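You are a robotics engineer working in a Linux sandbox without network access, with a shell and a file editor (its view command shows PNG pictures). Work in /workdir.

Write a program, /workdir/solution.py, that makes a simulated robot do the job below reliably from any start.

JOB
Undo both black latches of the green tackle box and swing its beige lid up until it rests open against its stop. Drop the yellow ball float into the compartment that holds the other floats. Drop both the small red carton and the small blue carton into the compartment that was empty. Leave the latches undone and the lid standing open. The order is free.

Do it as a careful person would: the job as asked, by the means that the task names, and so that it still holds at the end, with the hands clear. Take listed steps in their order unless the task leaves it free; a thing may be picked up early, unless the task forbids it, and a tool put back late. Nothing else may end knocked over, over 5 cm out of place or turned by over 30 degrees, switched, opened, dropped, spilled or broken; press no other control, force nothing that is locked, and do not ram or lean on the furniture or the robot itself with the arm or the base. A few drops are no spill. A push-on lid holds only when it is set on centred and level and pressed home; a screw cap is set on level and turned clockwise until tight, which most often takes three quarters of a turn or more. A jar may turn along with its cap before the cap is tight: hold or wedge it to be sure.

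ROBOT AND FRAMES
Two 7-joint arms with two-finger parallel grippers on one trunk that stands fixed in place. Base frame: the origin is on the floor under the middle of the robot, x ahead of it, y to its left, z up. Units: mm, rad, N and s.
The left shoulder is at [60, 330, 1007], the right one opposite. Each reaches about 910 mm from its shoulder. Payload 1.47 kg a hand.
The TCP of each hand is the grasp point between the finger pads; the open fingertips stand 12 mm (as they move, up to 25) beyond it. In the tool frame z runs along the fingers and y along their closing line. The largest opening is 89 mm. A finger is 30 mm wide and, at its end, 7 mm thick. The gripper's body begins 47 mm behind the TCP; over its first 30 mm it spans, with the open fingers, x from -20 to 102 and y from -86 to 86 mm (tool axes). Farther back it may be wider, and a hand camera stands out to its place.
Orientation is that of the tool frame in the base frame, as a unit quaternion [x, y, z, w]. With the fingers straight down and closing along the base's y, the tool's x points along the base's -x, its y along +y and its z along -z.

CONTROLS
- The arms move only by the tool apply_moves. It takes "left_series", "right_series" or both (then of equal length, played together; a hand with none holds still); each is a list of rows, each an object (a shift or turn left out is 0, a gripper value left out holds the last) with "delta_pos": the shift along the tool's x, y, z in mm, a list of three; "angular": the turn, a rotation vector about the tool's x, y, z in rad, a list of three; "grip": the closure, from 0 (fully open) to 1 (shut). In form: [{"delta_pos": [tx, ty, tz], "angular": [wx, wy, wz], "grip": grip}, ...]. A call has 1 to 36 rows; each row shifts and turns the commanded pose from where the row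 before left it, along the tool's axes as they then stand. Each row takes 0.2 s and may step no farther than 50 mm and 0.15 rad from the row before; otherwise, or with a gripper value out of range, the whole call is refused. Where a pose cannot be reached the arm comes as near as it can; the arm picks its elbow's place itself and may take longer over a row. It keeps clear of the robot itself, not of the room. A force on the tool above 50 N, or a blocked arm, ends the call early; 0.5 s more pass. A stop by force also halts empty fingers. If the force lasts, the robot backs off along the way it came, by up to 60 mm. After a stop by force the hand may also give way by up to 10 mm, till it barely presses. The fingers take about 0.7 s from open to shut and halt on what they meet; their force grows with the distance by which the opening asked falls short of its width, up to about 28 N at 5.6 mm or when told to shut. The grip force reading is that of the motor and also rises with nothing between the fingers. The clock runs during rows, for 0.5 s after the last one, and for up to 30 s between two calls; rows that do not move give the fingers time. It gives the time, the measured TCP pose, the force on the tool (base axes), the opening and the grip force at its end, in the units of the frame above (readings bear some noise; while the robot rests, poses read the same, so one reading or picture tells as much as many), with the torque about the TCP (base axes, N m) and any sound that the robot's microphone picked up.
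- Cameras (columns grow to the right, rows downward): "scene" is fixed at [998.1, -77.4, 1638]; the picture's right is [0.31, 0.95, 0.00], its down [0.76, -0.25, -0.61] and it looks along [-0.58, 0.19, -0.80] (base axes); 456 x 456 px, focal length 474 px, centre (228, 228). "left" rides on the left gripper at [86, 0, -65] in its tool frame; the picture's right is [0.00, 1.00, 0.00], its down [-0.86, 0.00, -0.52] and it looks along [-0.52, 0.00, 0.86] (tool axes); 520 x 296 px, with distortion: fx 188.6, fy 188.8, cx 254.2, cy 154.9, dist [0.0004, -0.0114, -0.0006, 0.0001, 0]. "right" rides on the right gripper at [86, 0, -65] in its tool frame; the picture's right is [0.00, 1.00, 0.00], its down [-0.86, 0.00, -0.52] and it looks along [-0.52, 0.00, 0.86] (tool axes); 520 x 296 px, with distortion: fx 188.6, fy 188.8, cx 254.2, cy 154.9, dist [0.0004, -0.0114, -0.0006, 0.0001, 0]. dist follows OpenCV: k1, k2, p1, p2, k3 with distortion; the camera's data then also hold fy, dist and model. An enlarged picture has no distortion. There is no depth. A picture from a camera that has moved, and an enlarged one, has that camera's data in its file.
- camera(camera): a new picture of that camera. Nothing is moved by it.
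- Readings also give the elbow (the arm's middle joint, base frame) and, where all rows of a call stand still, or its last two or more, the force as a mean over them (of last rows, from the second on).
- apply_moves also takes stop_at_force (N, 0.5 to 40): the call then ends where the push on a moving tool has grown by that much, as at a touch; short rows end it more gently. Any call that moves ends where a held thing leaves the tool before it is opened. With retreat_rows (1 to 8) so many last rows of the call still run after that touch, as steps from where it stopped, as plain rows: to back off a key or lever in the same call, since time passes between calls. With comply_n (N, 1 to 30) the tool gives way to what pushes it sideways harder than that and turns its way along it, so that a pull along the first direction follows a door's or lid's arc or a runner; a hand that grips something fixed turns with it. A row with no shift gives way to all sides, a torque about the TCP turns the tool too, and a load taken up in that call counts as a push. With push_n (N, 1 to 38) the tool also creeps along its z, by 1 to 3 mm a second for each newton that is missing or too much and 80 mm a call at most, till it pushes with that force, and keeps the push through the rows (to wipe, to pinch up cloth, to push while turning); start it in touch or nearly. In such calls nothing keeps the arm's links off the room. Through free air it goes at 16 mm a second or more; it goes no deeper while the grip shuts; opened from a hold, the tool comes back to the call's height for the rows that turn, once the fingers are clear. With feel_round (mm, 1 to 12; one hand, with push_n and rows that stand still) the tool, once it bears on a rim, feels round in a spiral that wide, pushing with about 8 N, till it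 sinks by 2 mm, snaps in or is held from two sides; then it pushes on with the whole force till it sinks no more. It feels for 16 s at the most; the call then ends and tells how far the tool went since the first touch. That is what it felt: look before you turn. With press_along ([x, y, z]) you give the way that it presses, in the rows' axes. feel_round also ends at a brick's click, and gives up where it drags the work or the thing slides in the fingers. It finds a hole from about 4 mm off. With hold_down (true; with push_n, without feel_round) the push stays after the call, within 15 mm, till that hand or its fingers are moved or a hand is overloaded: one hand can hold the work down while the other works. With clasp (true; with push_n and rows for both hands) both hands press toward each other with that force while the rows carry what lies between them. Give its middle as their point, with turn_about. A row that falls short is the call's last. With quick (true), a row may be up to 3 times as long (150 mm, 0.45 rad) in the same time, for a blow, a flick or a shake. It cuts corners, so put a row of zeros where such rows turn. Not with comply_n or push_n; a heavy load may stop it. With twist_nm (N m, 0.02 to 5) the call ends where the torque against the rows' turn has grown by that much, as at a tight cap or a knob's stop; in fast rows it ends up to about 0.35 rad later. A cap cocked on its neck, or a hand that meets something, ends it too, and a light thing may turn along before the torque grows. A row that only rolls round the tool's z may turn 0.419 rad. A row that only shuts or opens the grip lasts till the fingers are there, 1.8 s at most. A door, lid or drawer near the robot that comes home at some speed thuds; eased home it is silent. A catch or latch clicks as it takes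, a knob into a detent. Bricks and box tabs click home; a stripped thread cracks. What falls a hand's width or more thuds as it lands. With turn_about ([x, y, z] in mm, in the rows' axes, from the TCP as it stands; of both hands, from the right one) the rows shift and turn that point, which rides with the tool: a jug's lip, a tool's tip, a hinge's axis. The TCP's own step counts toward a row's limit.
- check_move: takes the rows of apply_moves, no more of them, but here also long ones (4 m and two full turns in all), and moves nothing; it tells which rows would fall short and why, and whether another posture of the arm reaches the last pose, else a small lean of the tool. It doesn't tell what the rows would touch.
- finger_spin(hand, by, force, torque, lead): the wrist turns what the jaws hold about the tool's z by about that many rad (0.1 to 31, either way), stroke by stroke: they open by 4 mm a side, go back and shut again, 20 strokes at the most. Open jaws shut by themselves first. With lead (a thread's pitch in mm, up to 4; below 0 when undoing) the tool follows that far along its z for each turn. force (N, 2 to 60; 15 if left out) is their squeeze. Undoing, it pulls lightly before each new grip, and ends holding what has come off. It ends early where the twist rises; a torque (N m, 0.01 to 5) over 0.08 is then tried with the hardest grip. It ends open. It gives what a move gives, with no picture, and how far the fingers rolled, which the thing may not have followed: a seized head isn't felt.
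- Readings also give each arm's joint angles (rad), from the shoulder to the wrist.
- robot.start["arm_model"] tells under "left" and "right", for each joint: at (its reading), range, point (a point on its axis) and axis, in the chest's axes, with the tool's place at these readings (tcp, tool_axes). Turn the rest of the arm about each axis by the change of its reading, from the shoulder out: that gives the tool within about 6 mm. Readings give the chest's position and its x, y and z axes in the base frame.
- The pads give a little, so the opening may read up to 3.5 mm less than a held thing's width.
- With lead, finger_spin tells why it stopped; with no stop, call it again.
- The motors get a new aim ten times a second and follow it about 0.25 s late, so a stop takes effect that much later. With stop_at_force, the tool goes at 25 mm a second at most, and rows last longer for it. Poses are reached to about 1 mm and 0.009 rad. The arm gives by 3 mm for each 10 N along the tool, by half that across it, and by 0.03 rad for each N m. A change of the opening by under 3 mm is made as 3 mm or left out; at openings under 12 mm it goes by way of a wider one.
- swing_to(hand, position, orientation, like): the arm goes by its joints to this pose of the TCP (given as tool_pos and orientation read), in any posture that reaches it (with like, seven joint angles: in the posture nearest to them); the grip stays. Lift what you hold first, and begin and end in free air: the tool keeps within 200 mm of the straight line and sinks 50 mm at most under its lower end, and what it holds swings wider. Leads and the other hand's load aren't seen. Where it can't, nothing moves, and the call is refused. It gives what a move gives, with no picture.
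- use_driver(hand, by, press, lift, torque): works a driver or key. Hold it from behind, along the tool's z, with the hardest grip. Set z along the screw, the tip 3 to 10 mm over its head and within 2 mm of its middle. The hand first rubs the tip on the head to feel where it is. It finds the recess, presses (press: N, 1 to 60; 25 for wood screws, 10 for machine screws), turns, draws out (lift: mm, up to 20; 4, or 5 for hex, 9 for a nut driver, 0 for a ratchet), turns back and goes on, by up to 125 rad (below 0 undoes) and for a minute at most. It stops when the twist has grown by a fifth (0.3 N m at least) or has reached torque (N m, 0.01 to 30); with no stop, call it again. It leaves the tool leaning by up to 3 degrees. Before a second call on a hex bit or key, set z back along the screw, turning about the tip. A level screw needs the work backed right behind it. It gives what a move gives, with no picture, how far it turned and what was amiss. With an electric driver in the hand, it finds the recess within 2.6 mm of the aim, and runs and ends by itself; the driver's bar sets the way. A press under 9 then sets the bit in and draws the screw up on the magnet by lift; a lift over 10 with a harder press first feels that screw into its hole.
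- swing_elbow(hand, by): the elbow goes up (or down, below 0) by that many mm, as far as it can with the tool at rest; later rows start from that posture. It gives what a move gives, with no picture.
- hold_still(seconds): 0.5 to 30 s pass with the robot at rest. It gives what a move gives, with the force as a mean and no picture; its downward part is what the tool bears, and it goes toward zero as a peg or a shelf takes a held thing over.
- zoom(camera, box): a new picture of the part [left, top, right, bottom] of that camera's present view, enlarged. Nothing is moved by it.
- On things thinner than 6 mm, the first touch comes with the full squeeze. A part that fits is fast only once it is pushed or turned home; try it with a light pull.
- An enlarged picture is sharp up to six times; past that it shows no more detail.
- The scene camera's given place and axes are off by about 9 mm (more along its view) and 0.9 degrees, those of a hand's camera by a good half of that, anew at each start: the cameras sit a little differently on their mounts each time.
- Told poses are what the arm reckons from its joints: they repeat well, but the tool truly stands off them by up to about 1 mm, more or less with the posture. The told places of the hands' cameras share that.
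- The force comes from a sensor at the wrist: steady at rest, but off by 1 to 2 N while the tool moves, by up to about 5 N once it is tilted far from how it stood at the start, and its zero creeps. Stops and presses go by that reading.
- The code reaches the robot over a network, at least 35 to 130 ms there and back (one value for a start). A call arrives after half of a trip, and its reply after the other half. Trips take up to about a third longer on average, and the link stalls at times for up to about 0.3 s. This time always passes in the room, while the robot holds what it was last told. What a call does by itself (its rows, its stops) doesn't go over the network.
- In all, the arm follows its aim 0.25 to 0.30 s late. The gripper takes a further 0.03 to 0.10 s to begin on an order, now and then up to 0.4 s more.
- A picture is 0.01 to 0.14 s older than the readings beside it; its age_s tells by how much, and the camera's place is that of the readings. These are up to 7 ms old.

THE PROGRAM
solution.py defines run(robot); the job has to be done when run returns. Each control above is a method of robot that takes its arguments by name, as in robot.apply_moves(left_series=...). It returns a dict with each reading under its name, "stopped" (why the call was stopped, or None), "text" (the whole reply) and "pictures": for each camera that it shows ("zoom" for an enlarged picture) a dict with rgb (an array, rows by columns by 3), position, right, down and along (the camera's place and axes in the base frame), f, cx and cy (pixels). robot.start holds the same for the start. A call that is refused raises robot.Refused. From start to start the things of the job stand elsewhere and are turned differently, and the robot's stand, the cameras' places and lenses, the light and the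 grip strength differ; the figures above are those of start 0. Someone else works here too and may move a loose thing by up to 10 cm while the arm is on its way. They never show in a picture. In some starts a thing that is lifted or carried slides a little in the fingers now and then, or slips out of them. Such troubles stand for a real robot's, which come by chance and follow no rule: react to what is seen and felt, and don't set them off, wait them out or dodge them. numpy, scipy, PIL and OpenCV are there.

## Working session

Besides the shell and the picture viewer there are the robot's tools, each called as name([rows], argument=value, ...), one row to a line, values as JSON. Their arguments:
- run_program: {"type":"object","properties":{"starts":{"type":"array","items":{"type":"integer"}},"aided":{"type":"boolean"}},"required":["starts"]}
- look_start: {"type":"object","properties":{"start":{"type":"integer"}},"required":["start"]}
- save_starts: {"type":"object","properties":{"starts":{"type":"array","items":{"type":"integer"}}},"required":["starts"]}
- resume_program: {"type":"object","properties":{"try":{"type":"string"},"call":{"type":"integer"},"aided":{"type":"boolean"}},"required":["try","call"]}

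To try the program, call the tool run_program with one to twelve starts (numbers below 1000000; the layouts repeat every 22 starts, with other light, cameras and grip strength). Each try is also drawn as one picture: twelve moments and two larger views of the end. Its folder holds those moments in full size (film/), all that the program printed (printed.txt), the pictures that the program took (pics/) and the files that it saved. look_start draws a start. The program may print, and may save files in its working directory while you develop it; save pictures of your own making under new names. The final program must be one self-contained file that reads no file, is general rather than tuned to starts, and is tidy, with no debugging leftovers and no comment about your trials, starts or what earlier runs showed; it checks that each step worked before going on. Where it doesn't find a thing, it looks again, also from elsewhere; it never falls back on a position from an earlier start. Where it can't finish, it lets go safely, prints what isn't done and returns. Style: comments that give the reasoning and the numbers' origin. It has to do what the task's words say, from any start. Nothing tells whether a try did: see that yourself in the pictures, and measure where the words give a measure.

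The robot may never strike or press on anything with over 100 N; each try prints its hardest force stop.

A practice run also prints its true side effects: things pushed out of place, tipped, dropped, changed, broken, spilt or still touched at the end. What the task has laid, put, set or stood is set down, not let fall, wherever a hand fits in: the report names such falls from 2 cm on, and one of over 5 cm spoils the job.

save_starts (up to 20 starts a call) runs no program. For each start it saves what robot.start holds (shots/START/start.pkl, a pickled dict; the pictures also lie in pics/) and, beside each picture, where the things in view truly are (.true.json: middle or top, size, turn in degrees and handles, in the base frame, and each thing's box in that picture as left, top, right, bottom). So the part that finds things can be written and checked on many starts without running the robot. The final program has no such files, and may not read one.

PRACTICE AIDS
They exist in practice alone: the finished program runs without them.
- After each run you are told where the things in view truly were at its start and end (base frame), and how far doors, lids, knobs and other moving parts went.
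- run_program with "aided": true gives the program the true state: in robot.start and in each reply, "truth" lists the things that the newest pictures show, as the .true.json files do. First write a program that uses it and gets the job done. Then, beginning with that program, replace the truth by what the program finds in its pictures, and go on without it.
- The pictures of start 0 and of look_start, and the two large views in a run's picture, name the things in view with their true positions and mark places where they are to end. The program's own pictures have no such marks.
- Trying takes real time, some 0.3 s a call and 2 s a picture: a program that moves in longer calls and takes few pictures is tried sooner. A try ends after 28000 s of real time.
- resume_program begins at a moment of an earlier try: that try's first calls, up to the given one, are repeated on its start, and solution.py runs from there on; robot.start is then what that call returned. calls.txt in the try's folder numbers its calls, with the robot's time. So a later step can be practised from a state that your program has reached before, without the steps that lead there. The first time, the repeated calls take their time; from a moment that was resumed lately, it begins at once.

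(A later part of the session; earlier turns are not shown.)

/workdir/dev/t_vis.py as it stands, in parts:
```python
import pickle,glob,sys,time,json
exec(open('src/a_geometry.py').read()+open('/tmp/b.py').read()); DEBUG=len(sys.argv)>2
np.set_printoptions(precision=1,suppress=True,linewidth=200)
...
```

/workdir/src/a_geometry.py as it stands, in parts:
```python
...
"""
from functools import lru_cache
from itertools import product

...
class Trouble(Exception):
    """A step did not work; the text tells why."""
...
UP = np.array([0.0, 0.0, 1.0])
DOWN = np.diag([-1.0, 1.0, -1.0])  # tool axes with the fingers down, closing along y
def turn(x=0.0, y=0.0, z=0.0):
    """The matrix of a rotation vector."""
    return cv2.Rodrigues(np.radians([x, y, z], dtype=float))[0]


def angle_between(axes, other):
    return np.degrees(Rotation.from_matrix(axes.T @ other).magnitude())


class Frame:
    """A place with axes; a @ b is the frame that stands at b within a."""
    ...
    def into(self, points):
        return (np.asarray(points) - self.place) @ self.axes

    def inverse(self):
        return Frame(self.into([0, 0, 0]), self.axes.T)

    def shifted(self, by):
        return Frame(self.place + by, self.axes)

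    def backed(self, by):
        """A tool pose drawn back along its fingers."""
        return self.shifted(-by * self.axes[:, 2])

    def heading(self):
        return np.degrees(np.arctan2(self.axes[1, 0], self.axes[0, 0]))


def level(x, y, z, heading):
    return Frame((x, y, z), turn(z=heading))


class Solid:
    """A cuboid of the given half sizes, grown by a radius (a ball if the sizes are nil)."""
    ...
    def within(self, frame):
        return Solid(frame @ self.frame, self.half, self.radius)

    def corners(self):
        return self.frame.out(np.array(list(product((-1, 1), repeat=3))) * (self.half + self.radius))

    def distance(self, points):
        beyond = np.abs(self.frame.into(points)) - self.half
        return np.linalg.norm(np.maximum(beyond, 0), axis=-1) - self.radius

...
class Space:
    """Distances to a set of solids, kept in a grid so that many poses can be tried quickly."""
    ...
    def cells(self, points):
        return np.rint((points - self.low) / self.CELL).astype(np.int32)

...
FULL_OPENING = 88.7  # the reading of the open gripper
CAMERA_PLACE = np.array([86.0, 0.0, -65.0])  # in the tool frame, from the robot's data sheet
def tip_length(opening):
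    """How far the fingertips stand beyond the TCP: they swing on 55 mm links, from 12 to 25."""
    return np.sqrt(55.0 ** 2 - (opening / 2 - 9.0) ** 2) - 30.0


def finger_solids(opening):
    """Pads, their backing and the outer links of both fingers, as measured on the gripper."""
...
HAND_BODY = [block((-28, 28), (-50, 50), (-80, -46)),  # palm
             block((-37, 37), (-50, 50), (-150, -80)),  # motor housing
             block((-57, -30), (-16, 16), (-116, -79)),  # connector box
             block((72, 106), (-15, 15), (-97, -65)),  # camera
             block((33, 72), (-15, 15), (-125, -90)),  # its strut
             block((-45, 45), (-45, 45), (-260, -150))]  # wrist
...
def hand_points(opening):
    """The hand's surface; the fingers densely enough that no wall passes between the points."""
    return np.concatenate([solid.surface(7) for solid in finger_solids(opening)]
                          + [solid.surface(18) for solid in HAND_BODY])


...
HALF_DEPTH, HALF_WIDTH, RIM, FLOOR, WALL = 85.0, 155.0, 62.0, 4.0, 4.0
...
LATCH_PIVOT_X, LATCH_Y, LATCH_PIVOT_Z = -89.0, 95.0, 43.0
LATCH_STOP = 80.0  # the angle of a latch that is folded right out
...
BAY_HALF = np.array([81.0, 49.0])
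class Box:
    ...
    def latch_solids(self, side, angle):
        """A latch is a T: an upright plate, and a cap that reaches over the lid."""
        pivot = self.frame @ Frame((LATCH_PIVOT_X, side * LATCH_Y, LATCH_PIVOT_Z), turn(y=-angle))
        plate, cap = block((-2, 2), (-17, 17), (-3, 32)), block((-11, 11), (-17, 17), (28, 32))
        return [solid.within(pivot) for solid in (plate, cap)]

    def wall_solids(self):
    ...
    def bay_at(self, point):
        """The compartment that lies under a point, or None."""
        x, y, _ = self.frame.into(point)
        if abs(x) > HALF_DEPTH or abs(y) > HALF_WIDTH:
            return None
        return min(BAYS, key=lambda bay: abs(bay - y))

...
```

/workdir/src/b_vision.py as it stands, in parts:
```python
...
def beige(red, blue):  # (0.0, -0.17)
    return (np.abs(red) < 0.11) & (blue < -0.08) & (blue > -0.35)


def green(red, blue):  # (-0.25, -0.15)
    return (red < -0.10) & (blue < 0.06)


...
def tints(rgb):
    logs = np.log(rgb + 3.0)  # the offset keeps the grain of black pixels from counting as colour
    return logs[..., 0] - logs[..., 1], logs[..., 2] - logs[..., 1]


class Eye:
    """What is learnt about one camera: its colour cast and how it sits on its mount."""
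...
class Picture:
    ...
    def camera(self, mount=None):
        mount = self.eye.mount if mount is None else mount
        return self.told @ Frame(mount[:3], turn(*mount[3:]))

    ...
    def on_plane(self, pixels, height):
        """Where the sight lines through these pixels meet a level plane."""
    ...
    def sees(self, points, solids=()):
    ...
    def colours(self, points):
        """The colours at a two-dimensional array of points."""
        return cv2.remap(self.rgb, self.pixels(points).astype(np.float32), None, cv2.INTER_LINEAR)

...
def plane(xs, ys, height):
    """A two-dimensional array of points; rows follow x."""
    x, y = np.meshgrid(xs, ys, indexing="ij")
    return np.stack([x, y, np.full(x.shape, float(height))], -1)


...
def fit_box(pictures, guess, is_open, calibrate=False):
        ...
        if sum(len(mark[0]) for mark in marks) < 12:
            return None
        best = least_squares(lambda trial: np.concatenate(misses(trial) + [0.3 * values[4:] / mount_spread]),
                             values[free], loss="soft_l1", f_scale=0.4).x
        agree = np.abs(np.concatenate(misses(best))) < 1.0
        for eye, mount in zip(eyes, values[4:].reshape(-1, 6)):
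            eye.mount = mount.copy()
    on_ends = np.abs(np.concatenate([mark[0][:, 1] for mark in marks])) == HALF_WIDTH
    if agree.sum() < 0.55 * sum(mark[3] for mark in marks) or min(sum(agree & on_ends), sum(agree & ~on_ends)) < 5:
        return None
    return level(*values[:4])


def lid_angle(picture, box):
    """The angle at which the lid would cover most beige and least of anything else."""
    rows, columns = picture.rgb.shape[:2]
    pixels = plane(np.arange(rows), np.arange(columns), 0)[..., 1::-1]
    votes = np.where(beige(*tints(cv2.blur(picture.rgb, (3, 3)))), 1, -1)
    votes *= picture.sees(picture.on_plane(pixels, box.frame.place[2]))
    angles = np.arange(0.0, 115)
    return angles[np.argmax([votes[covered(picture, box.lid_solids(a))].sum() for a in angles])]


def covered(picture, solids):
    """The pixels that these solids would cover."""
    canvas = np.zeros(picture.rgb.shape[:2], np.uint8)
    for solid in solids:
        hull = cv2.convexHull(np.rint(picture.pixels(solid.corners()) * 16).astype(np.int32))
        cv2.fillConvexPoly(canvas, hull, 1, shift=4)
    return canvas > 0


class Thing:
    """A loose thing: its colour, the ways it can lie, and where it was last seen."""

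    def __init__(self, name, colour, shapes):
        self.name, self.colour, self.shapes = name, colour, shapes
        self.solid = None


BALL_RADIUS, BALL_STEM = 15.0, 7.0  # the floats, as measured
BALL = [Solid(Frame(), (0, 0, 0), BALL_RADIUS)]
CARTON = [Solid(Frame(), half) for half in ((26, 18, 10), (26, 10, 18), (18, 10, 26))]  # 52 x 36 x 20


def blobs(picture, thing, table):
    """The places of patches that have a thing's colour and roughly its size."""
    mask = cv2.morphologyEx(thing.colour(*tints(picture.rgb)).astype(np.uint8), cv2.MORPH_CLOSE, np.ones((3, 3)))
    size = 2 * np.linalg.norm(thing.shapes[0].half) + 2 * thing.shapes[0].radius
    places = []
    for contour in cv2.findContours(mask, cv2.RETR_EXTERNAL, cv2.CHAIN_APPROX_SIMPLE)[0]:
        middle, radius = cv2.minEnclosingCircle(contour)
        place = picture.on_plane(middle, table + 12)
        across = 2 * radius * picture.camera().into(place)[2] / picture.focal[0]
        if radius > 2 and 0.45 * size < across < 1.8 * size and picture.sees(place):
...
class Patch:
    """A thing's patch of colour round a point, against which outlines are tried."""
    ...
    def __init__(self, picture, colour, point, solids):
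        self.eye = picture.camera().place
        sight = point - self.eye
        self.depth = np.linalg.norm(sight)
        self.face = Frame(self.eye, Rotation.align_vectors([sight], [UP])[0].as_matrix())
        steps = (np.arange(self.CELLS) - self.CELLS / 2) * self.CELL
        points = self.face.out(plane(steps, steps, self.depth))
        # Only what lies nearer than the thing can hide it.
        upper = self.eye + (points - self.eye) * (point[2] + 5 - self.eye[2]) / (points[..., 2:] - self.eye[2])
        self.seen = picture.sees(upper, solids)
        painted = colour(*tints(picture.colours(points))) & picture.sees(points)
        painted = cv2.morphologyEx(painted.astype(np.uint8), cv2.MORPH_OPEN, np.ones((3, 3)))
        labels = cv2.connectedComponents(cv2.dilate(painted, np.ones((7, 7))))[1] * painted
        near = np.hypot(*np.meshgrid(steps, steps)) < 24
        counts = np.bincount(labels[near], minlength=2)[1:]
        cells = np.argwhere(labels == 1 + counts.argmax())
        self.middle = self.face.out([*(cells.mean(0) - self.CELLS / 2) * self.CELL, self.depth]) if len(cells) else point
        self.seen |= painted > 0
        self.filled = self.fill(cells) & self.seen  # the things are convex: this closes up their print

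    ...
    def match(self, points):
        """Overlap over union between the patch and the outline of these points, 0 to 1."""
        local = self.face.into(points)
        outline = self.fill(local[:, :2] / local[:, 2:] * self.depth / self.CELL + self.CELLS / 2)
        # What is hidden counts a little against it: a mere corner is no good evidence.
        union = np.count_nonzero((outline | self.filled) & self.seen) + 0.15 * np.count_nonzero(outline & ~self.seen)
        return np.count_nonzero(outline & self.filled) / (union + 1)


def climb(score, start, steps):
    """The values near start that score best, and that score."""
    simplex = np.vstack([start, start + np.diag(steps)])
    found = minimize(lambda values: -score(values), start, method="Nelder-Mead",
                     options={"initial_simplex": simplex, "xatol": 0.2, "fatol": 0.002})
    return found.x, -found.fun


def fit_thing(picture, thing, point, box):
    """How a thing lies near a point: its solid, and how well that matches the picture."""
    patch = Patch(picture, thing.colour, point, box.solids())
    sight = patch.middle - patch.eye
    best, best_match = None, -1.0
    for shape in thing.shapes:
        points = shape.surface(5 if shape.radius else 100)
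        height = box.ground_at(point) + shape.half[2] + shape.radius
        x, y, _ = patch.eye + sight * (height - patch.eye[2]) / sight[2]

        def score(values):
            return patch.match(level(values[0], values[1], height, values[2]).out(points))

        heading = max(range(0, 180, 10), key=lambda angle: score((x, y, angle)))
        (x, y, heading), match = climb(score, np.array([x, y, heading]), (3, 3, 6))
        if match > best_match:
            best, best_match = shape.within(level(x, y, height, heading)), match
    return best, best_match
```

```bash
cd /workdir && python3 - <<'E'
s=open('src/a_geometry.py').read()
s=s.replace("from functools import lru_cache\n","import heapq\nfrom functools import lru_cache\n")
open('src/a_geometry.py','w').write(s)
s=open('src/b_vision.py').read()
s=s.replace("agree.sum() < 0.55 * sum","agree.sum() < 0.6 * sum")
old=s[s.index("def lid_angle"):s.index("def covered")]
new='''def covered(picture, solids):
    """The pixels that these solids would cover."""
    canvas = np.zeros(picture.rgb.shape[:2], np.uint8)
    for solid in solids:
        hull = cv2.convexHull(np.rint(picture.pixels(solid.corners()) * 16).astype(np.int32))
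        cv2.fillConvexPoly(canvas, hull, 1, shift=4)
    return canvas > 0


def best_angle(picture, votes, solids_at, angles):
    """The angle at which a hinged part would cover the most votes."""
    return angles[np.argmax([votes[covered(picture, solids_at(angle))].sum() for angle in angles])]


def lid_angle(picture, box):
    rows, columns = picture.rgb.shape[:2]
    pixels = plane(np.arange(rows), np.arange(columns), 0)[..., 1::-1]
    clear = picture.sees(picture.on_plane(pixels, box.frame.place[2]))
    votes = np.where(beige(*tints(cv2.blur(picture.rgb, (3, 3)))), 1, -1) * clear
    return best_angle(picture, votes, box.lid_solids, np.arange(0.0, 115))


def latch_angle(picture, box, side):
    """A latch is under half as bright as the table before it; dark green tells nothing."""
    ahead = box.frame.out(plane(np.arange(-160, -125, 3), side * LATCH_Y + np.arange(-60, 60, 3), 0))
    dark = picture.rgb.mean(2) < 0.55 * np.median(picture.colours(ahead).mean(2))
    votes = np.where(dark, ~green(*tints(picture.rgb)), -1)
    return best_angle(picture, votes, lambda angle: box.latch_solids(side, angle), np.arange(0, LATCH_STOP + 1, 5))


'''
s=s[:s.index("def lid_angle")]+new+s[s.index("class Thing"):]
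s=s.replace("""        self.seen |= painted > 0
""","""        # Wood and cork pass for red at a stretch; a part of the true paint passes even if paled.
        paled = colour(*(0.6 * tint for tint in tints(colours)))
        self.vivid = len(cells) > 0 and paled[tuple(cells.T)].mean() > 0.2
        self.seen |= painted > 0
""")
s=s.replace("""        painted = colour(*tints(picture.colours(points))) & picture.sees(points)
""","""        colours = picture.colours(points)
        painted = colour(*tints(colours)) & picture.sees(points)
""")
s=s.replace("""    best, best_match = None, -1.0
    for shape in thing.shapes:""","""    best, best_match = None, 0.0
    for shape in thing.shapes if patch.vivid else ():""")
s=s.replace("0.15 * np.count_nonzero(outline & ~self.seen)","0.25 * np.count_nonzero(outline & ~self.seen)")
s+='''def sightings(picture, thing, box):
    """(match, solid) for all that looks like the thing within the arms' reach, the best first."""
    places = [place for place in blobs(picture, thing, box.frame.place[2])
              if 300 < place[0] < 900 and abs(place[1]) < 700]
    fits = [fit_thing(picture, thing, place, box)[::-1] for place in places]
    return sorted((fit for fit in fits if fit[0] > 0), key=lambda fit: -fit[0])


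def fit_load(picture, thing, pose, load):
    """How a thing sits between the pads now (tool frame), and how well that matches.

    Flat pads leave it free only to slide along them and to tilt about the closing line.
    """
    patch = Patch(picture, thing.colour, pose.out(load.frame.place), [])

    def slid(values):
        return Solid(Frame(load.frame.place + (values[0], 0, values[1]), turn(y=values[2]) @ load.frame.axes),
                     load.half, load.radius)

    def score(values):  # the small cost leaves alone what the picture does not show
        points = pose.out(slid(values).surface(5 if load.radius else 100))
        return patch.match(points) - 0.002 * np.abs(values).sum()

    values, match = climb(score, np.zeros(3), (4, 4, 8))
    return slid(values), match


def bay_contents(picture, box, bay):
    """The floats in a compartment as solids, and the share of its floor that is not bare."""
    xs, ys = np.arange(-BAY_HALF[0], BAY_HALF[0] + 1), bay + np.arange(-BAY_HALF[1], BAY_HALF[1] + 1)
    inner = box.frame.out(plane(xs[6:-6], ys[6:-6], FLOOR + 5))
    bare = picture.votes(inner, green, box.wall_solids())
    taken = cv2.morphologyEx((bare < 0).astype(np.uint8), cv2.MORPH_OPEN, np.ones((5, 5)))

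    points = box.frame.out(plane(xs, ys, FLOOR + BALL_RADIUS))
    paint = (picture.votes(points, float_paint, box.wall_solids()) > 0).astype(np.float32)
    disc = cv2.getStructuringElement(cv2.MORPH_ELLIPSE, (int(2 * BALL_RADIUS) + 1,) * 2).astype(np.float32)
    floats = []
    while True:
        cover = cv2.filter2D(paint, -1, disc / disc.sum(), borderType=cv2.BORDER_CONSTANT)
        if cover.max() < 0.4:  # a float on its side still shows half a disc of paint
            return floats, taken.sum() / max(1, np.count_nonzero(bare))
        row, column = np.unravel_index(cover.argmax(), cover.shape)
        cv2.circle(paint, (int(column), int(row)), int(BALL_RADIUS) + 5, 0, -1)
        solid, _ = fit_thing(picture, Thing("float", float_paint, BALL), points[row, column], box)
        if solid is not None:
            floats.append(solid)


'''
open('src/b_vision.py','w').write(s)
E
cat > src/c_hand.py <<'E'
# ------------------------------------------------------------------------------------ the arms

MAX_ROWS, ROW_STEP, ROW_TURN = 36, 45.0, 8.0  # a little under the limits of apply_moves
TOUCH = 3.0  # the least push that stands clear of the force reading's 1 to 2 N of error


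class Dropped(Trouble):
    """What the hand held has left it."""


def tool_axes(spin, lean=(0.0, 0.0)):
    """Fingers down, spun about the vertical, then leant so that they point along lean (x, y)."""
    return turn(x=lean[1], y=-lean[0]) @ turn(z=spin) @ DOWN


class Hand:
    def __init__(self, robot, name):
        self.robot, self.name = robot, name
        self.side = 1 if name == "left" else -1
        self.shoulder = np.add(robot.start["chest position"], robot.start["arm_model"][name]["point"][0])
        self.rest = Frame(self.shoulder + (320, 0, 100), DOWN)  # clear of the table and the other arm
        self.eye = Eye(robot.start["pictures"][name])
        self.load = None  # the solid that it holds, in the tool frame
        self.read(robot.start)
        self.aim = self.pose  # rows count from the commanded pose, which is not reported

    def read(self, reply):
        axes = Rotation.from_quat(reply[self.name + "_orientation"]).as_matrix()
        self.pose = Frame(reply[self.name + "_tool_pos"], axes)
        self.opening = reply[self.name + "_gripper_width"]
        self.force = np.array(reply[self.name + "_wrist_force"])

    def send(self, rows, **how):
        reply = self.robot.apply_moves(**{self.name + "_series": rows}, **how)
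        self.read(reply)
        return reply["stopped"]

    def solids(self):
        return [solid.within(self.pose) for solid in finger_solids(self.opening) + HAND_BODY]

    def points(self, opening):
        cloud = hand_points(round(opening))
        return cloud if self.load is None else np.concatenate([cloud, self.load.surface(6)])

    def attitude(self, axes):
        """Lean (x, y) and spin as tool_axes takes them. The wrist spins about 130 degrees to either
        side of 105 (left) or -105 (right); counting from there keeps a turn off its stops."""
        flat = axes[:2, 2]
        lean = flat / (np.linalg.norm(flat) + 1e-12) * np.degrees(np.arccos(np.clip(-axes[2, 2], -1, 1)))
        spin = Frame(axes=turn(x=lean[1], y=-lean[0]).T @ axes @ DOWN).heading()
        middle = 105 * self.side
        return np.array([*lean, (spin - middle + 180) % 360 - 180 + middle])

    def outward(self, point):
        """The level direction from the shoulder; fingers that lean this way reach farther."""
        way = (point - self.shoulder)[:2]
        return way / np.linalg.norm(way)

    def may_reach(self, places, axes):
        """A quick guess, which check_move has to confirm. By the arm's model the wrist lies 247
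        behind the TCP and 76 to the side, and 649 from the shoulder at the most."""
        wrist = places - 247 * axes[:, 2] - self.shoulder
        along = wrist @ axes[:, 2]
        across = np.linalg.norm(wrist - along[..., None] * axes[:, 2], axis=-1)
        return (np.hypot(along, across - 76) < 636) & (abs(self.attitude(axes)[2] - 105 * self.side) < 128)

    def steps(self, way, step, swing):
        """The poses from the present aim through those of way, in steps of at most this size."""
        poses = [self.aim]
        for goal in way:
            start, first = poses[-1].place, self.attitude(poses[-1].axes)
            shift, change = goal.place - start, self.attitude(goal.axes) - first
            count = max(np.linalg.norm(shift) / step, (np.hypot(*change[:2]) + abs(change[2])) / swing)
            for share in np.linspace(0, 1, int(count) + 2)[1:]:
                *lean, spin = first + share * change
                poses.append(Frame(start + share * shift, tool_axes(spin, lean)))
        return poses

    def rows(self, way, step, swing):
        poses = self.steps(way, step, swing)
        moves = [before.inverse() @ after for before, after in zip(poses, poses[1:])]
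        return [{"delta_pos": move.place.tolist(), "angular": Rotation.from_matrix(move.axes).as_rotvec().tolist()}
                for move in moves]

    def reaches(self, *way):
        rows = self.rows(way, 250, 30)
        try:
            return "every row is in reach" in self.robot.check_move(**{self.name + "_series": rows})["text"]
        except self.robot.Refused:
            return False

    def move(self, *way, step=ROW_STEP, opening=None, touch=None):
        """Go through these poses. Returns whether a push of touch newtons ended the move."""
        rows = self.rows(way, step, ROW_TURN)
        if opening is not None:
            rows[0]["grip"] = float(np.clip(1 - opening / FULL_OPENING, 0, 1))
        how = {} if touch is None else {"stop_at_force": touch}
        for first in range(0, len(rows), MAX_ROWS):
            stopped = self.send(rows[first:first + MAX_ROWS], **how)
            if stopped:
                break
        off = np.linalg.norm(self.pose.place - way[-1].place)
        arrived = not stopped and off < 2.5 and angle_between(self.pose.axes, way[-1].axes) < 1.2
        self.aim = way[-1] if arrived else self.pose
        if stopped and "left the tool" in stopped:
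            raise Dropped(f"it slipped out of the {self.name} hand")
        if stopped and (touch is None or "as much as was asked" not in stopped):
            raise Trouble(f"the {self.name} arm was stopped: {stopped}")
        if not stopped and off > 40:  # less than that is the give of an arm that has been pressing
            raise Trouble(f"the {self.name} arm fell {off:.0f} mm short")
        return bool(stopped)

    def grip(self, opening):
        self.send([{"grip": float(np.clip(1 - opening / FULL_OPENING, 0, 1))}])

    def photo(self, others=()):
        data = self.robot.camera(camera=self.name)["pictures"][self.name]
        fingers = [solid.within(self.pose) for solid in finger_solids(self.opening)]
        return Picture(data, self.eye, fingers + list(others))

    def viewpoint(self, target, distance, spin, lean):
        """The pose that shows a target in the part of the picture above the fingers, which is
        about 20 degrees off their direction."""
        axes = tool_axes(spin, lean)
        return Frame(target - axes @ (turn(y=-20) @ UP * distance + CAMERA_PLACE), axes)


# ------------------------------------------------------------------------- choosing the grips

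ROOMY, TIGHT = 8.0, 2.0  # clearances: places are known to about 2 mm, so 8 is as good as any
RELEASE = 8.0  # how far the fingers open to let go
CARRY_RISE = RIM + 25  # how high the underside of a carried thing stays


def cheapest_first(options, judge):
    """Yield results in order of cost, judging no more options than needed.

    options are (cost, arguments); judge(*arguments) gives (further cost, result) or None.
    """
    heap = [(cost, number, False, arguments) for number, (cost, arguments) in enumerate(options)]
    heapq.heapify(heap)
    while heap:
        cost, number, judged, item = heapq.heappop(heap)
        if judged:
            yield item
        elif verdict := judge(*item):
            heapq.heappush(heap, (cost + verdict[0], number, True, verdict[1]))


def cramp(gap):
    """The cost of a narrow clearance; one unit of cost is about 8 degrees of lean."""
    return np.where(gap < TIGHT, np.inf, 1.5 * np.maximum(0, ROOMY - gap))


class Grasp:
    def __init__(self, pose, width, opening, way_out):
        self.pose, self.width, self.opening, self.way_out = pose, width, opening, way_out
        self.ready = pose.backed(60)


def way_out_from(solid, box):
    """The shifts that lift a thing to the carrying height, out from under a latch if need be."""
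    column = solid.surface(6) + np.arange(0, 60, 6)[:, None, None] * UP
    latches = [part for side, angle in box.latches.items() for part in box.latch_solids(side, angle)]
    out = np.zeros(3)
    while box.bay_at(solid.frame.place) is None and min(part.distance(column + out).min() for part in latches) < 4:
        out -= 5 * box.frame.axes[:, 0]
    top = out + (box.frame.place[2] + CARRY_RISE - solid.corners()[:, 2].min()) * UP
    return [out + 3 * UP, top] if out.any() else [top]


def grasps(hand, solid, box, space):
    """Ways to grip a thing, the plainest and roomiest first."""
    size = solid.half + solid.radius
    ground = solid.frame.place[2] - size[2]
    shifts = way_out_from(solid, box)
    sweep = np.concatenate([np.linspace(a, b, 8) for a, b in zip([np.zeros(3)] + shifts, shifts)])

    def judge(flat, width, pitch, roll, slide, slack):
        axes, shut, wide = flat @ turn(y=pitch) @ turn(x=roll), round(width), round(width + 2 * slack)
        # The tips go 10 mm past the thing's middle, but stay 3.5 mm off the ground.
        pose = Frame(solid.frame.place + slide * flat[:, 0], axes).backed(tip_length(shut) - 10)
        short = max(0, (ground + 3.5 - pose.out(hand_points(shut))[:, 2].min()) / -axes[2, 2])
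        pose = pose.backed(short)
        if short > (6 if solid.radius else 13) or not hand.may_reach(pose.place, axes):
            return None
        way_in = pose.out(hand_points(wide)) - np.arange(0, 61, 12)[:, None, None] * axes[:, 2]
        gap = min(space.gap(way_in).min(), space.gap(pose.out(hand_points(shut)) + sweep[:, None]).min())
        if gap < TIGHT:
            return None
        return float(cramp(gap)), Grasp(pose, width, wide, [pose.shifted(shift) for shift in shifts])

    options = []
    for spin in range(0, 360, 15 if solid.radius else 90):
        flat = solid.frame.axes @ turn(z=spin) @ DOWN
        length, width = 2 * (size[:2] if spin % 180 == 0 else size[1::-1])
        turning = abs(hand.attitude(flat)[2] - 75 * hand.side) / 120
        slides = [slide for slide in (0, 6, -6, 12, -12) if abs(slide) <= length / 2 - 9]
        for pitch, roll, slide, slack in product((0, 12, -12, 24, -24, 36, -36), (0, 15, -15) if solid.radius else (0,),
                                                 slides, (9, 5)):
            cost = turning + width / 16 + abs(pitch) / 8 + abs(roll) / 5 + abs(slide) / 3 + (9 - slack) * 0.75
            options.append((cost, (flat, width, pitch, roll, slide, slack)))
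    return cheapest_first(options, judge)


def landings(hand, load, width, box, bay, space, leave_room):
    """Poses in which to let go of a load in a compartment, the best first.

    The open linkage is wider than a compartment, so the fingers must close roughly along it.
    Walls and neighbours all stand on the floor: where the last pose is clear, so is the way down.
    With leave_room the load goes to the far end, since another is to follow.
    """
    spots = plane(np.arange(-64, 65, 4), bay + np.arange(-32, 33, 4), FLOOR).reshape(-1, 3)
    wish = 0.07 * (64 - spots[:, 0]) if leave_room else 0.005 * np.abs(spots[:, 0])
    spots = box.frame.out(spots)
    upright = load.frame.axes.T  # tool axes in which the load lies as it lay before
    surface, fingers = load.surface(6) - load.frame.place, hand_points(round(width + RELEASE)) - load.frame.place

    def judge(spin, lean, fall):
        axes = turn(x=lean[1], y=-lean[0]) @ turn(z=spin) @ upright
        body, cloud = surface @ axes.T, fingers @ axes.T
        middles = spots + (fall - min(body[:, 2].min(), cloud[:, 2].min() - 2)) * UP
        places = middles - axes @ load.frame.place
        cost = np.where(hand.may_reach(places, axes), wish, np.inf)
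        gap = space.gap(middles[:, None] + body)
        fit = np.isfinite(cost + cramp(gap))
        gap[fit] = np.minimum(gap[fit], space.gap(middles[fit, None] + cloud))
        cost += cramp(gap) - 0.05 * gap + 0.05 * Space.FAR
        return (cost.min(), Frame(places[cost.argmin()], axes)) if np.isfinite(cost.min()) else None

    ways = [hand.outward(spots.mean(0)), *(box.frame.axes[:2, :2] @ way for way in ((1, 0), (0, 1), (0, -1)))]
    leans = [np.zeros(2)] + [way * angle for way in ways for angle in (8, 16, 24)]
    along = box.frame.heading() + 90 * hand.side - hand.attitude(upright)[2]
    options = [(abs(skew) / 30 + np.linalg.norm(lean) / 8 + (fall - 1) / 4, (along + skew, lean, fall))
               for skew, lean, fall in product(range(-45, 46, 15), leans, (1, 7, 13))]
    return cheapest_first(options, judge)


E
cat > dev/t_plan.py <<'E'
import pickle,glob,sys,time,json
exec(''.join(open(f).read() for f in sorted(glob.glob('src/[abc]_*.py'))))
np.set_printoptions(precision=0,suppress=True,linewidth=200)
class R: pass
def pillar(s):
    return [Solid(s.frame.shifted(-10*UP),(0,0,10),s.radius+.5),Solid(s.frame.shifted(15*UP),(0,0,3),4)] if s.radius else [s]
rng=np.random.default_rng(0)
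for n in map(int,sys.argv[1:]) if len(sys.argv)>1 else range(22):
    th={}
    for c in('scene','left','right'):
        for t in json.load(open(f'shots/{n}/pics/000_{c}.true.json'))['things']: th.setdefault(t['name'],t)
    r=R(); r.start=pickle.load(open(f'shots/{n}/start.pkl','rb')); H={s:Hand(r,h) for s,h in((1,'left'),(-1,'right'))}
    X,Y,_=th['tackle box lid']['centre']; box=Box(level(X+4,Y,760,0)); box.lid=104; box.latches={1:80,-1:80}
    S={k:(BALL[0] if 'float' in k else CARTON[0]).within(level(*th[k]['centre'][:2],775 if 'float' in k else 770,th[k]['yaw'])) for k in('fishing float','carton of swivels','carton of snaps')}
    fl=[BALL[0].within(box.frame@Frame((x,rng.uniform(-20,20),19))) for x in(-50,0,50)]
    for k in list(S):
        t=time.time(); hand=H[1 if S[k].frame.place[1]>0 else -1]
        space=Space(box.frame,box.solids()+[p for s in fl+[S[j] for j in S if j!=k] for p in pillar(s)])
        bay=0 if 'float' in k else -102
        for i,g in enumerate(grasps(hand,S[k],box,space)):
            load=S[k].within(g.pose.inverse())
            L=next(landings(hand,load,g.width,box,bay,space,'swivels' in k),None)
            if L: break
        else: print(n,k,'NO PLAN'); continue
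        s2=load.within(L)
        print(n,k[-7:],hand.name[0],i,'pick',hand.attitude(g.pose.axes),int(g.width),g.opening,'out',len(g.way_out),'gap %.0f'%space.gap(g.pose.out(hand_points(g.opening))),'| place',hand.attitude(L.axes),box.frame.into(s2.frame.place)-[0,bay,0],'fall %.0f'%(s2.surface(5)[:,2].min()-764),'gaps %.0f %.0f'%(space.gap(s2.surface(5)),space.gap(L.out(hand_points(round(g.width+8))))),'t %.1f'%(time.time()-t))
        S[k]=Solid(level(*s2.frame.place[:2],764+s2.half[2]+s2.radius,s2.frame.heading()),s2.half,s2.radius)
E
python3 dev/t_plan.py
```

```text
0 g float r 0 pick [  0.   0. -71.] 30 48 out 1 gap 14 | place [  8.   0. -90.] [ 4. 28. 20.] fall 1 gaps 6 7 t 0.8
0 swivels r 0 pick [   0.    0. -145.] 36 54 out 1 gap 14 | place [  0.   0. -90.] [ 12. -12.  15.] fall 1 gaps 12 10 t 2.4
0 f snaps l 0 pick [  0.   0. 127.] 36 54 out 1 gap 14 | place [ 7. -4. 90.] [-32.  12.  31.] fall 13 gaps 6 6 t 2.5
1 g float r 0 pick [  0.   0. -72.] 30 48 out 1 gap 14 | place [  0.   0. -90.] [  8. -24.  19.] fall 0 gaps 6 8 t 0.5
1 swivels r 0 pick [  0.   0. -22.] 36 54 out 1 gap 14 | place [  0.   0. -90.] [ 12. -12.  15.] fall 1 gaps 12 10 t 2.3
1 f snaps l 0 pick [  0.   0. 162.] 36 54 out 1 gap 14 | place [ 7. -4. 90.] [-32.  12.  31.] fall 13 gaps 6 6 t 2.5
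2 g float r 0 pick [  0.   0. -69.] 30 48 out 1 gap 14 | place [  0.   0. -90.] [ -4. -28.  19.] fall 0 gaps 6 6 t 0.6
2 swivels r 0 pick [   0.    0. -124.] 36 54 out 1 gap 14 | place [  0.   0. -90.] [ 12. -12.  15.] fall 1 gaps 12 10 t 2.4
2 f snaps l 0 pick [  6. -10. 121.] 52 70 out 1 gap 8 | place [ 7. -8. 44.] [-28.  -4.  35.] fall 13 gaps 6 6 t 2.5
3 g float r 0 pick [   0.    0. -115.] 30 48 out 1 gap 14 | place [  0.   0. -90.] [-12. -24.  19.] fall 0 gaps 7 8 t 0.2
3 swivels r 0 pick [  0.   0. -65.] 36 54 out 1 gap 14 | place [  0.   0. -90.] [ 12. -12.  15.] fall 1 gaps 12 10 t 2.4
3 f snaps l 0 pick [  0.   0. 146.] 36 54 out 1 gap 14 | place [ 7. -4. 90.] [-32.  12.  31.] fall 13 gaps 6 6 t 2.6
4 g float r 0 pick [  0.   0. -76.] 30 48 out 1 gap 14 | place [ 16.   0. -90.] [ 4. 20. 35.] fall 16 gaps 11 8 t 1.9
4 swivels r 0 pick [  0.   0. -10.] 36 54 out 1 gap 14 | place [  0.   0. -90.] [ 12. -12.  15.] fall 1 gaps 12 10 t 2.2
4 f snaps l 0 pick [ 0.  0. 84.] 52 70 out 1 gap 14 | place [16.  0. 45.] [-24.  -4.  35.] fall 13 gaps 6 6 t 2.4
5 g float r 0 pick [  0.   0. -82.] 30 48 out 1 gap 14 | place [  8.   0. -90.] [  4. -28.  20.] fall 1 gaps 6 6 t 1.1
5 swivels r 0 pick [   0.    0. -128.] 36 54 out 1 gap 14 | place [  0.   0. -90.] [ 12. -12.  15.] fall 1 gaps 12 10 t 2.3
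5 f snaps l 0 pick [ 0.  0. 14.] 36 54 out 1 gap 14 | place [ 7. -4. 90.] [-32.  12.  31.] fall 13 gaps 6 6 t 2.7
6 g float r 0 pick [  0.   0. -76.] 30 48 out 1 gap 14 | place [ 16.   0. -90.] [40. 28. 23.] fall 4 gaps 5 5 t 2.1
6 swivels r 0 pick [   0.    0. -146.] 36 54 out 1 gap 14 | place [  0.   0. -90.] [ 12. -12.  15.] fall 1 gaps 12 10 t 2.2
6 f snaps l 0 pick [ 0.  0. 68.] 36 54 out 1 gap 14 | place [ 7. -4. 90.] [-32.  12.  31.] fall 13 gaps 6 6 t 2.4
7 g float r 0 pick [  0.   0. -68.] 30 48 out 1 gap 14 | place [  0.   0. -90.] [ 12. -28.  19.] fall 0 gaps 6 5 t 1.2
7 swivels r 0 pick [  0.   0. -35.] 36 54 out 1 gap 14 | place [  0.   0. -90.] [ 12. -12.  15.] fall 1 gaps 12 10 t 2.2
7 f snaps l 0 pick [ 0.  0. 63.] 36 54 out 1 gap 14 | place [ 7. -4. 90.] [-32.  12.  31.] fall 13 gaps 6 6 t 2.3
8 g float r 0 pick [  0.   0. -76.] 30 48 out 1 gap 14 | place [  8.   0. -90.] [-4. 28. 32.] fall 13 gaps 5 6 t 2.6
8 swivels r 0 pick [   0.    0. -110.] 36 54 out 1 gap 14 | place [  0.   0. -90.] [ 12. -12.  15.] fall 1 gaps 12 10 t 2.1
8 f snaps l 0 pick [ 0.  0. 40.] 36 54 out 1 gap 14 | place [ 7. -4. 90.] [-32.  12.  31.] fall 13 gaps 6 6 t 2.4
9 g float r 0 pick [  0.   0. -77.] 30 48 out 1 gap 14 | place [  0.   0. -90.] [  0. -28.  19.] fall 0 gaps 5 5 t 1.5
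9 swivels r 0 pick [  0.   0. -37.] 52 70 out 1 gap 14 | place [  0.   0. -90.] [  8. -20.  15.] fall 1 gaps 12 9 t 3.1
9 f snaps l 0 pick [ 0.  0. 57.] 36 54 out 1 gap 14 | place [  0. -24.  90.] [ 0. 12. 37.] fall 13 gaps 6 10 t 2.0
10 g float r 0 pick [  0.   0. -79.] 30 48 out 1 gap 14 | place [ 16.   0. -90.] [40. 28. 23.] fall 4 gaps 6 6 t 2.3
10 swivels r 0 pick [   0.    0. -140.] 36 54 out 2 gap 8 | place [  0.   0. -90.] [ 12. -12.  15.] fall 1 gaps 12 10 t 2.2
10 f snaps l 0 pick [  0.   0. 129.] 36 54 out 1 gap 14 | place [ 6. -5. 90.] [-32.  16.  31.] fall 13 gaps 6 6 t 2.2
11 g float r 0 pick [  0.   0. -77.] 30 48 out 1 gap 14 | place [ 24.   0. -90.] [44. 28. 32.] fall 13 gaps 7 6 t 2.1
11 swivels r 0 pick [  0.   0. -68.] 36 54 out 1 gap 14 | place [  0.   0. -90.] [ 12. -12.  15.] fall 1 gaps 12 10 t 2.2
11 f snaps l 0 pick [ 0.  0. 39.] 52 70 out 2 gap 12 | place [ 20. -13.  90.] [-4. 20. 40.] fall 14 gaps 5 6 t 2.3
12 g float r 0 pick [  0.   0. -72.] 30 48 out 1 gap 14 | place [  0.   0. -90.] [  4. -24.  19.] fall 0 gaps 8 11 t 0.1
12 swivels r 0 pick [  0.   0. -94.] 36 54 out 1 gap 14 | place [  0.   0. -90.] [ 12. -12.  15.] fall 1 gaps 12 10 t 2.0
12 f snaps l 0 pick [ 0.  0. 51.] 36 54 out 1 gap 14 | place [ 7. -4. 90.] [-32.  12.  31.] fall 13 gaps 6 6 t 2.2
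13 g float r 0 pick [24. -0. -1.] 30 48 out 2 gap 8 | place [ 15. -24. -93.] [  0. -28.  37.] fall 18 gaps 4 5 t 1.9
13 swivels r 0 pick [   0.    0. -136.] 36 54 out 1 gap 14 | place [  0.   0. -90.] [ 12. -12.  15.] fall 1 gaps 12 10 t 2.0
13 f snaps l 0 pick [  0.   0. 156.] 36 54 out 1 gap 14 | place [ 7. -4. 90.] [-32.  12.  31.] fall 13 gaps 6 6 t 2.4
14 g float r 0 pick [  0.   0. -71.] 30 48 out 1 gap 14 | place [ 13.   9. -90.] [ 8. 28. 24.] fall 5 gaps 5 5 t 2.0
14 swivels r 0 pick [ 0.  0. -5.] 36 54 out 1 gap 14 | place [  0.   0. -90.] [ 12. -12.  15.] fall 1 gaps 12 10 t 2.2
14 f snaps l 0 pick [ 0.  0. 56.] 36 54 out 1 gap 14 | place [ 7. -4. 90.] [-32.  12.  31.] fall 13 gaps 6 6 t 2.6
15 g float r 0 pick [  0.   0. -81.] 30 48 out 1 gap 14 | place [  7.   4. -90.] [ 4. 28. 20.] fall 2 gaps 5 5 t 1.9
15 swivels r 0 pick [  0.   0. -16.] 36 54 out 1 gap 14 | place [  0.   0. -90.] [ 12. -12.  15.] fall 1 gaps 12 10 t 2.5
15 f snaps l 0 pick [ 0.  0. 80.] 36 54 out 1 gap 14 | place [ 7. -4. 90.] [-32.  12.  31.] fall 13 gaps 6 6 t 2.6
16 g float r 0 pick [  0.   0. -81.] 30 48 out 1 gap 14 | place [  0.   0. -90.] [  8. -24.  19.] fall 0 gaps 8 9 t 0.3
16 swivels r 0 pick [   0.    0. -131.] 36 54 out 1 gap 14 | place [  0.   0. -90.] [ 12. -12.  15.] fall 1 gaps 12 10 t 2.5
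16 f snaps l 0 pick [ 0.  0. 52.] 36 54 out 1 gap 13 | place [ 6. -5. 90.] [-32.  16.  31.] fall 13 gaps 6 6 t 2.6
17 g float r 0 pick [  0.   0. -78.] 30 48 out 1 gap 14 | place [ 16.   0. -90.] [  4. -24.  35.] fall 16 gaps 11 8 t 1.8
17 swivels r 0 pick [  0.   0. -81.] 36 54 out 1 gap 14 | place [  0.   0. -90.] [ 12. -12.  15.] fall 1 gaps 12 10 t 2.3
17 f snaps l 0 pick [  6. -23. 104.] 52 70 out 1 gap 10 | place [ 11. -21.  56.] [-16.  -8.  39.] fall 13 gaps 7 7 t 2.8
18 g float r 0 pick [  0.   0. -70.] 30 48 out 1 gap 14 | place [  0.   0. -90.] [-4. 24. 19.] fall 0 gaps 8 10 t 0.2
18 swivels r 0 pick [  0.   0. -75.] 36 54 out 1 gap 14 | place [  0.   0. -90.] [ 12. -12.  15.] fall 1 gaps 12 10 t 2.6
18 f snaps l 0 pick [ 0.  0. 87.] 36 54 out 1 gap 14 | place [ 6. -5. 90.] [-32.  16.  31.] fall 13 gaps 6 6 t 2.7
19 g float r 0 pick [  0.   0. -73.] 30 48 out 1 gap 14 | place [ 16.   0. -90.] [ 8. 28. 23.] fall 4 gaps 6 6 t 1.7
19 swivels r 0 pick [   0.    0. -147.] 36 54 out 1 gap 14 | place [  0.   0. -90.] [ 12. -12.  15.] fall 1 gaps 12 10 t 2.3
19 f snaps l 0 pick [  0.   0. 103.] 36 54 out 1 gap 14 | place [ 7. -4. 90.] [-32.  12.  31.] fall 13 gaps 6 6 t 2.8
20 g float r 0 pick [  0.   0. -69.] 30 48 out 1 gap 9 | place [  0.   0. -90.] [12. 24. 19.] fall 0 gaps 7 7 t 0.3
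20 swivels r 0 pick [0. 0. 1.] 36 54 out 1 gap 14 | place [  0.   0. -90.] [ 12. -12.  15.] fall 1 gaps 12 10 t 2.2
20 f snaps l 0 pick [ 0.  0. 66.] 36 54 out 1 gap 14 | place [ 6. -5. 90.] [-32.  16.  31.] fall 13 gaps 6 6 t 2.4
21 g float r 0 pick [  0.   0. -81.] 30 48 out 1 gap 14 | place [  7.   4. -90.] [ 0. 28. 20.] fall 2 gaps 5 6 t 1.7
21 swivels r 0 pick [  0.   0. -45.] 36 54 out 1 gap 14 | place [  0.   0. -90.] [ 12. -12.  15.] fall 1 gaps 12 10 t 2.4
21 f snaps l 0 pick [ 0.  0. -3.] 52 70 out 1 gap 8 | place [ 20. -13.  90.] [-4. 20. 40.] fall 14 gaps 5 6 t 2.4
```

```bash
cd /workdir
for w in 0.12 0.18; do sed -i -E "s/wish = [0-9.]+ \* \(64/wish = $w * (64/" src/c_hand.py; python3 dev/t_plan.py 0 2 4 9 11 17 | grep -v float | cut -d' ' -f1-3,5- ; echo; done
```

```text
0 swivels r pick [   0.    0. -145.] 36 54 out 1 gap 14 | place [ 16.   0. -90.] [36. -8. 20.] fall 2 gaps 14 11 t 3.6
0 f snaps 0 pick [  0.   0. 127.] 36 54 out 1 gap 14 | place [ 0.  8. 60.] [-28.   4.  19.] fall 1 gaps 12 9 t 0.5
2 swivels r pick [   0.    0. -124.] 36 54 out 1 gap 14 | place [ 16.   0. -90.] [36. -8. 20.] fall 2 gaps 14 11 t 3.6
2 f snaps 0 pick [  6. -10. 121.] 52 70 out 1 gap 8 | place [-8. -1. 46.] [-36.   0.  25.] fall 7 gaps 14 8 t 1.6
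4 swivels r pick [  0.   0. -10.] 36 54 out 1 gap 14 | place [ 16.   0. -90.] [36. -8. 20.] fall 2 gaps 14 11 t 3.4
4 f snaps 0 pick [ 0.  0. 84.] 52 70 out 1 gap 14 | place [ 0.  0. 45.] [-28.   0.  27.] fall 13 gaps 14 8 t 1.7
9 swivels r pick [  0.   0. -37.] 52 70 out 1 gap 14 | place [ 16.   0. -90.] [ 32. -12.  22.] fall 1 gaps 14 9 t 4.0
9 f snaps 0 pick [ 0.  0. 57.] 36 54 out 1 gap 14 | place [ 0.  0. 45.] [-36.   0.  21.] fall 7 gaps 10 7 t 1.2
11 swivels r pick [  0.   0. -68.] 36 54 out 1 gap 14 | place [ 16.   0. -90.] [36. -8. 20.] fall 2 gaps 14 11 t 2.8
11 f snaps 0 pick [ 0.  0. 39.] 52 70 out 2 gap 12 | place [ 0.  0. 45.] [-28.   0.  27.] fall 13 gaps 14 8 t 1.0
17 swivels r pick [  0.   0. -81.] 36 54 out 1 gap 14 | place [ 16.   0. -90.] [36. -8. 20.] fall 2 gaps 14 11 t 2.2
17 f snaps 0 pick [  6. -23. 104.] 52 70 out 1 gap 10 | place [-12. -21.  60.] [-32.  -8.  27.] fall 13 gaps 12 8 t 1.1

0 swivels r pick [   0.    0. -145.] 36 54 out 1 gap 14 | place [ 16.   0. -90.] [36. -8. 20.] fall 2 gaps 14 11 t 3.2
0 f snaps 0 pick [  0.   0. 127.] 36 54 out 1 gap 14 | place [ 0.  8. 60.] [-28.   4.  19.] fall 1 gaps 12 9 t 0.4
2 swivels r pick [   0.    0. -124.] 36 54 out 1 gap 14 | place [ 16.   0. -90.] [36. -8. 20.] fall 2 gaps 14 11 t 3.8
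2 f snaps 0 pick [  6. -10. 121.] 52 70 out 1 gap 8 | place [-8. -1. 46.] [-36.   0.  25.] fall 7 gaps 14 8 t 1.4
4 swivels r pick [  0.   0. -10.] 36 54 out 1 gap 14 | place [ 16.   0. -90.] [36. -8. 20.] fall 2 gaps 14 11 t 3.6
4 f snaps 0 pick [ 0.  0. 84.] 52 70 out 1 gap 14 | place [ 0.  0. 45.] [-28.   0.  27.] fall 13 gaps 14 8 t 1.5
9 swivels r pick [  0.   0. -37.] 52 70 out 1 gap 14 | place [ 16.   0. -90.] [ 32. -12.  22.] fall 1 gaps 14 9 t 3.9
9 f snaps 0 pick [ 0.  0. 57.] 36 54 out 1 gap 14 | place [ 0.  0. 45.] [-36.   0.  21.] fall 7 gaps 10 7 t 0.9
11 swivels r pick [  0.   0. -68.] 36 54 out 1 gap 14 | place [ 16.   0. -90.] [36. -8. 20.] fall 2 gaps 14 11 t 3.3
11 f snaps 0 pick [ 0.  0. 39.] 52 70 out 2 gap 12 | place [ 0.  0. 45.] [-28.   0.  27.] fall 13 gaps 14 8 t 1.2
17 swivels r pick [  0.   0. -81.] 36 54 out 1 gap 14 | place [ 16.   0. -90.] [36. -8. 20.] fall 2 gaps 14 11 t 3.1
17 f snaps 0 pick [  6. -23. 104.] 52 70 out 1 gap 10 | place [-12. -21.  60.] [-32.  -8.  27.] fall 13 gaps 12 8 t 1.1
```

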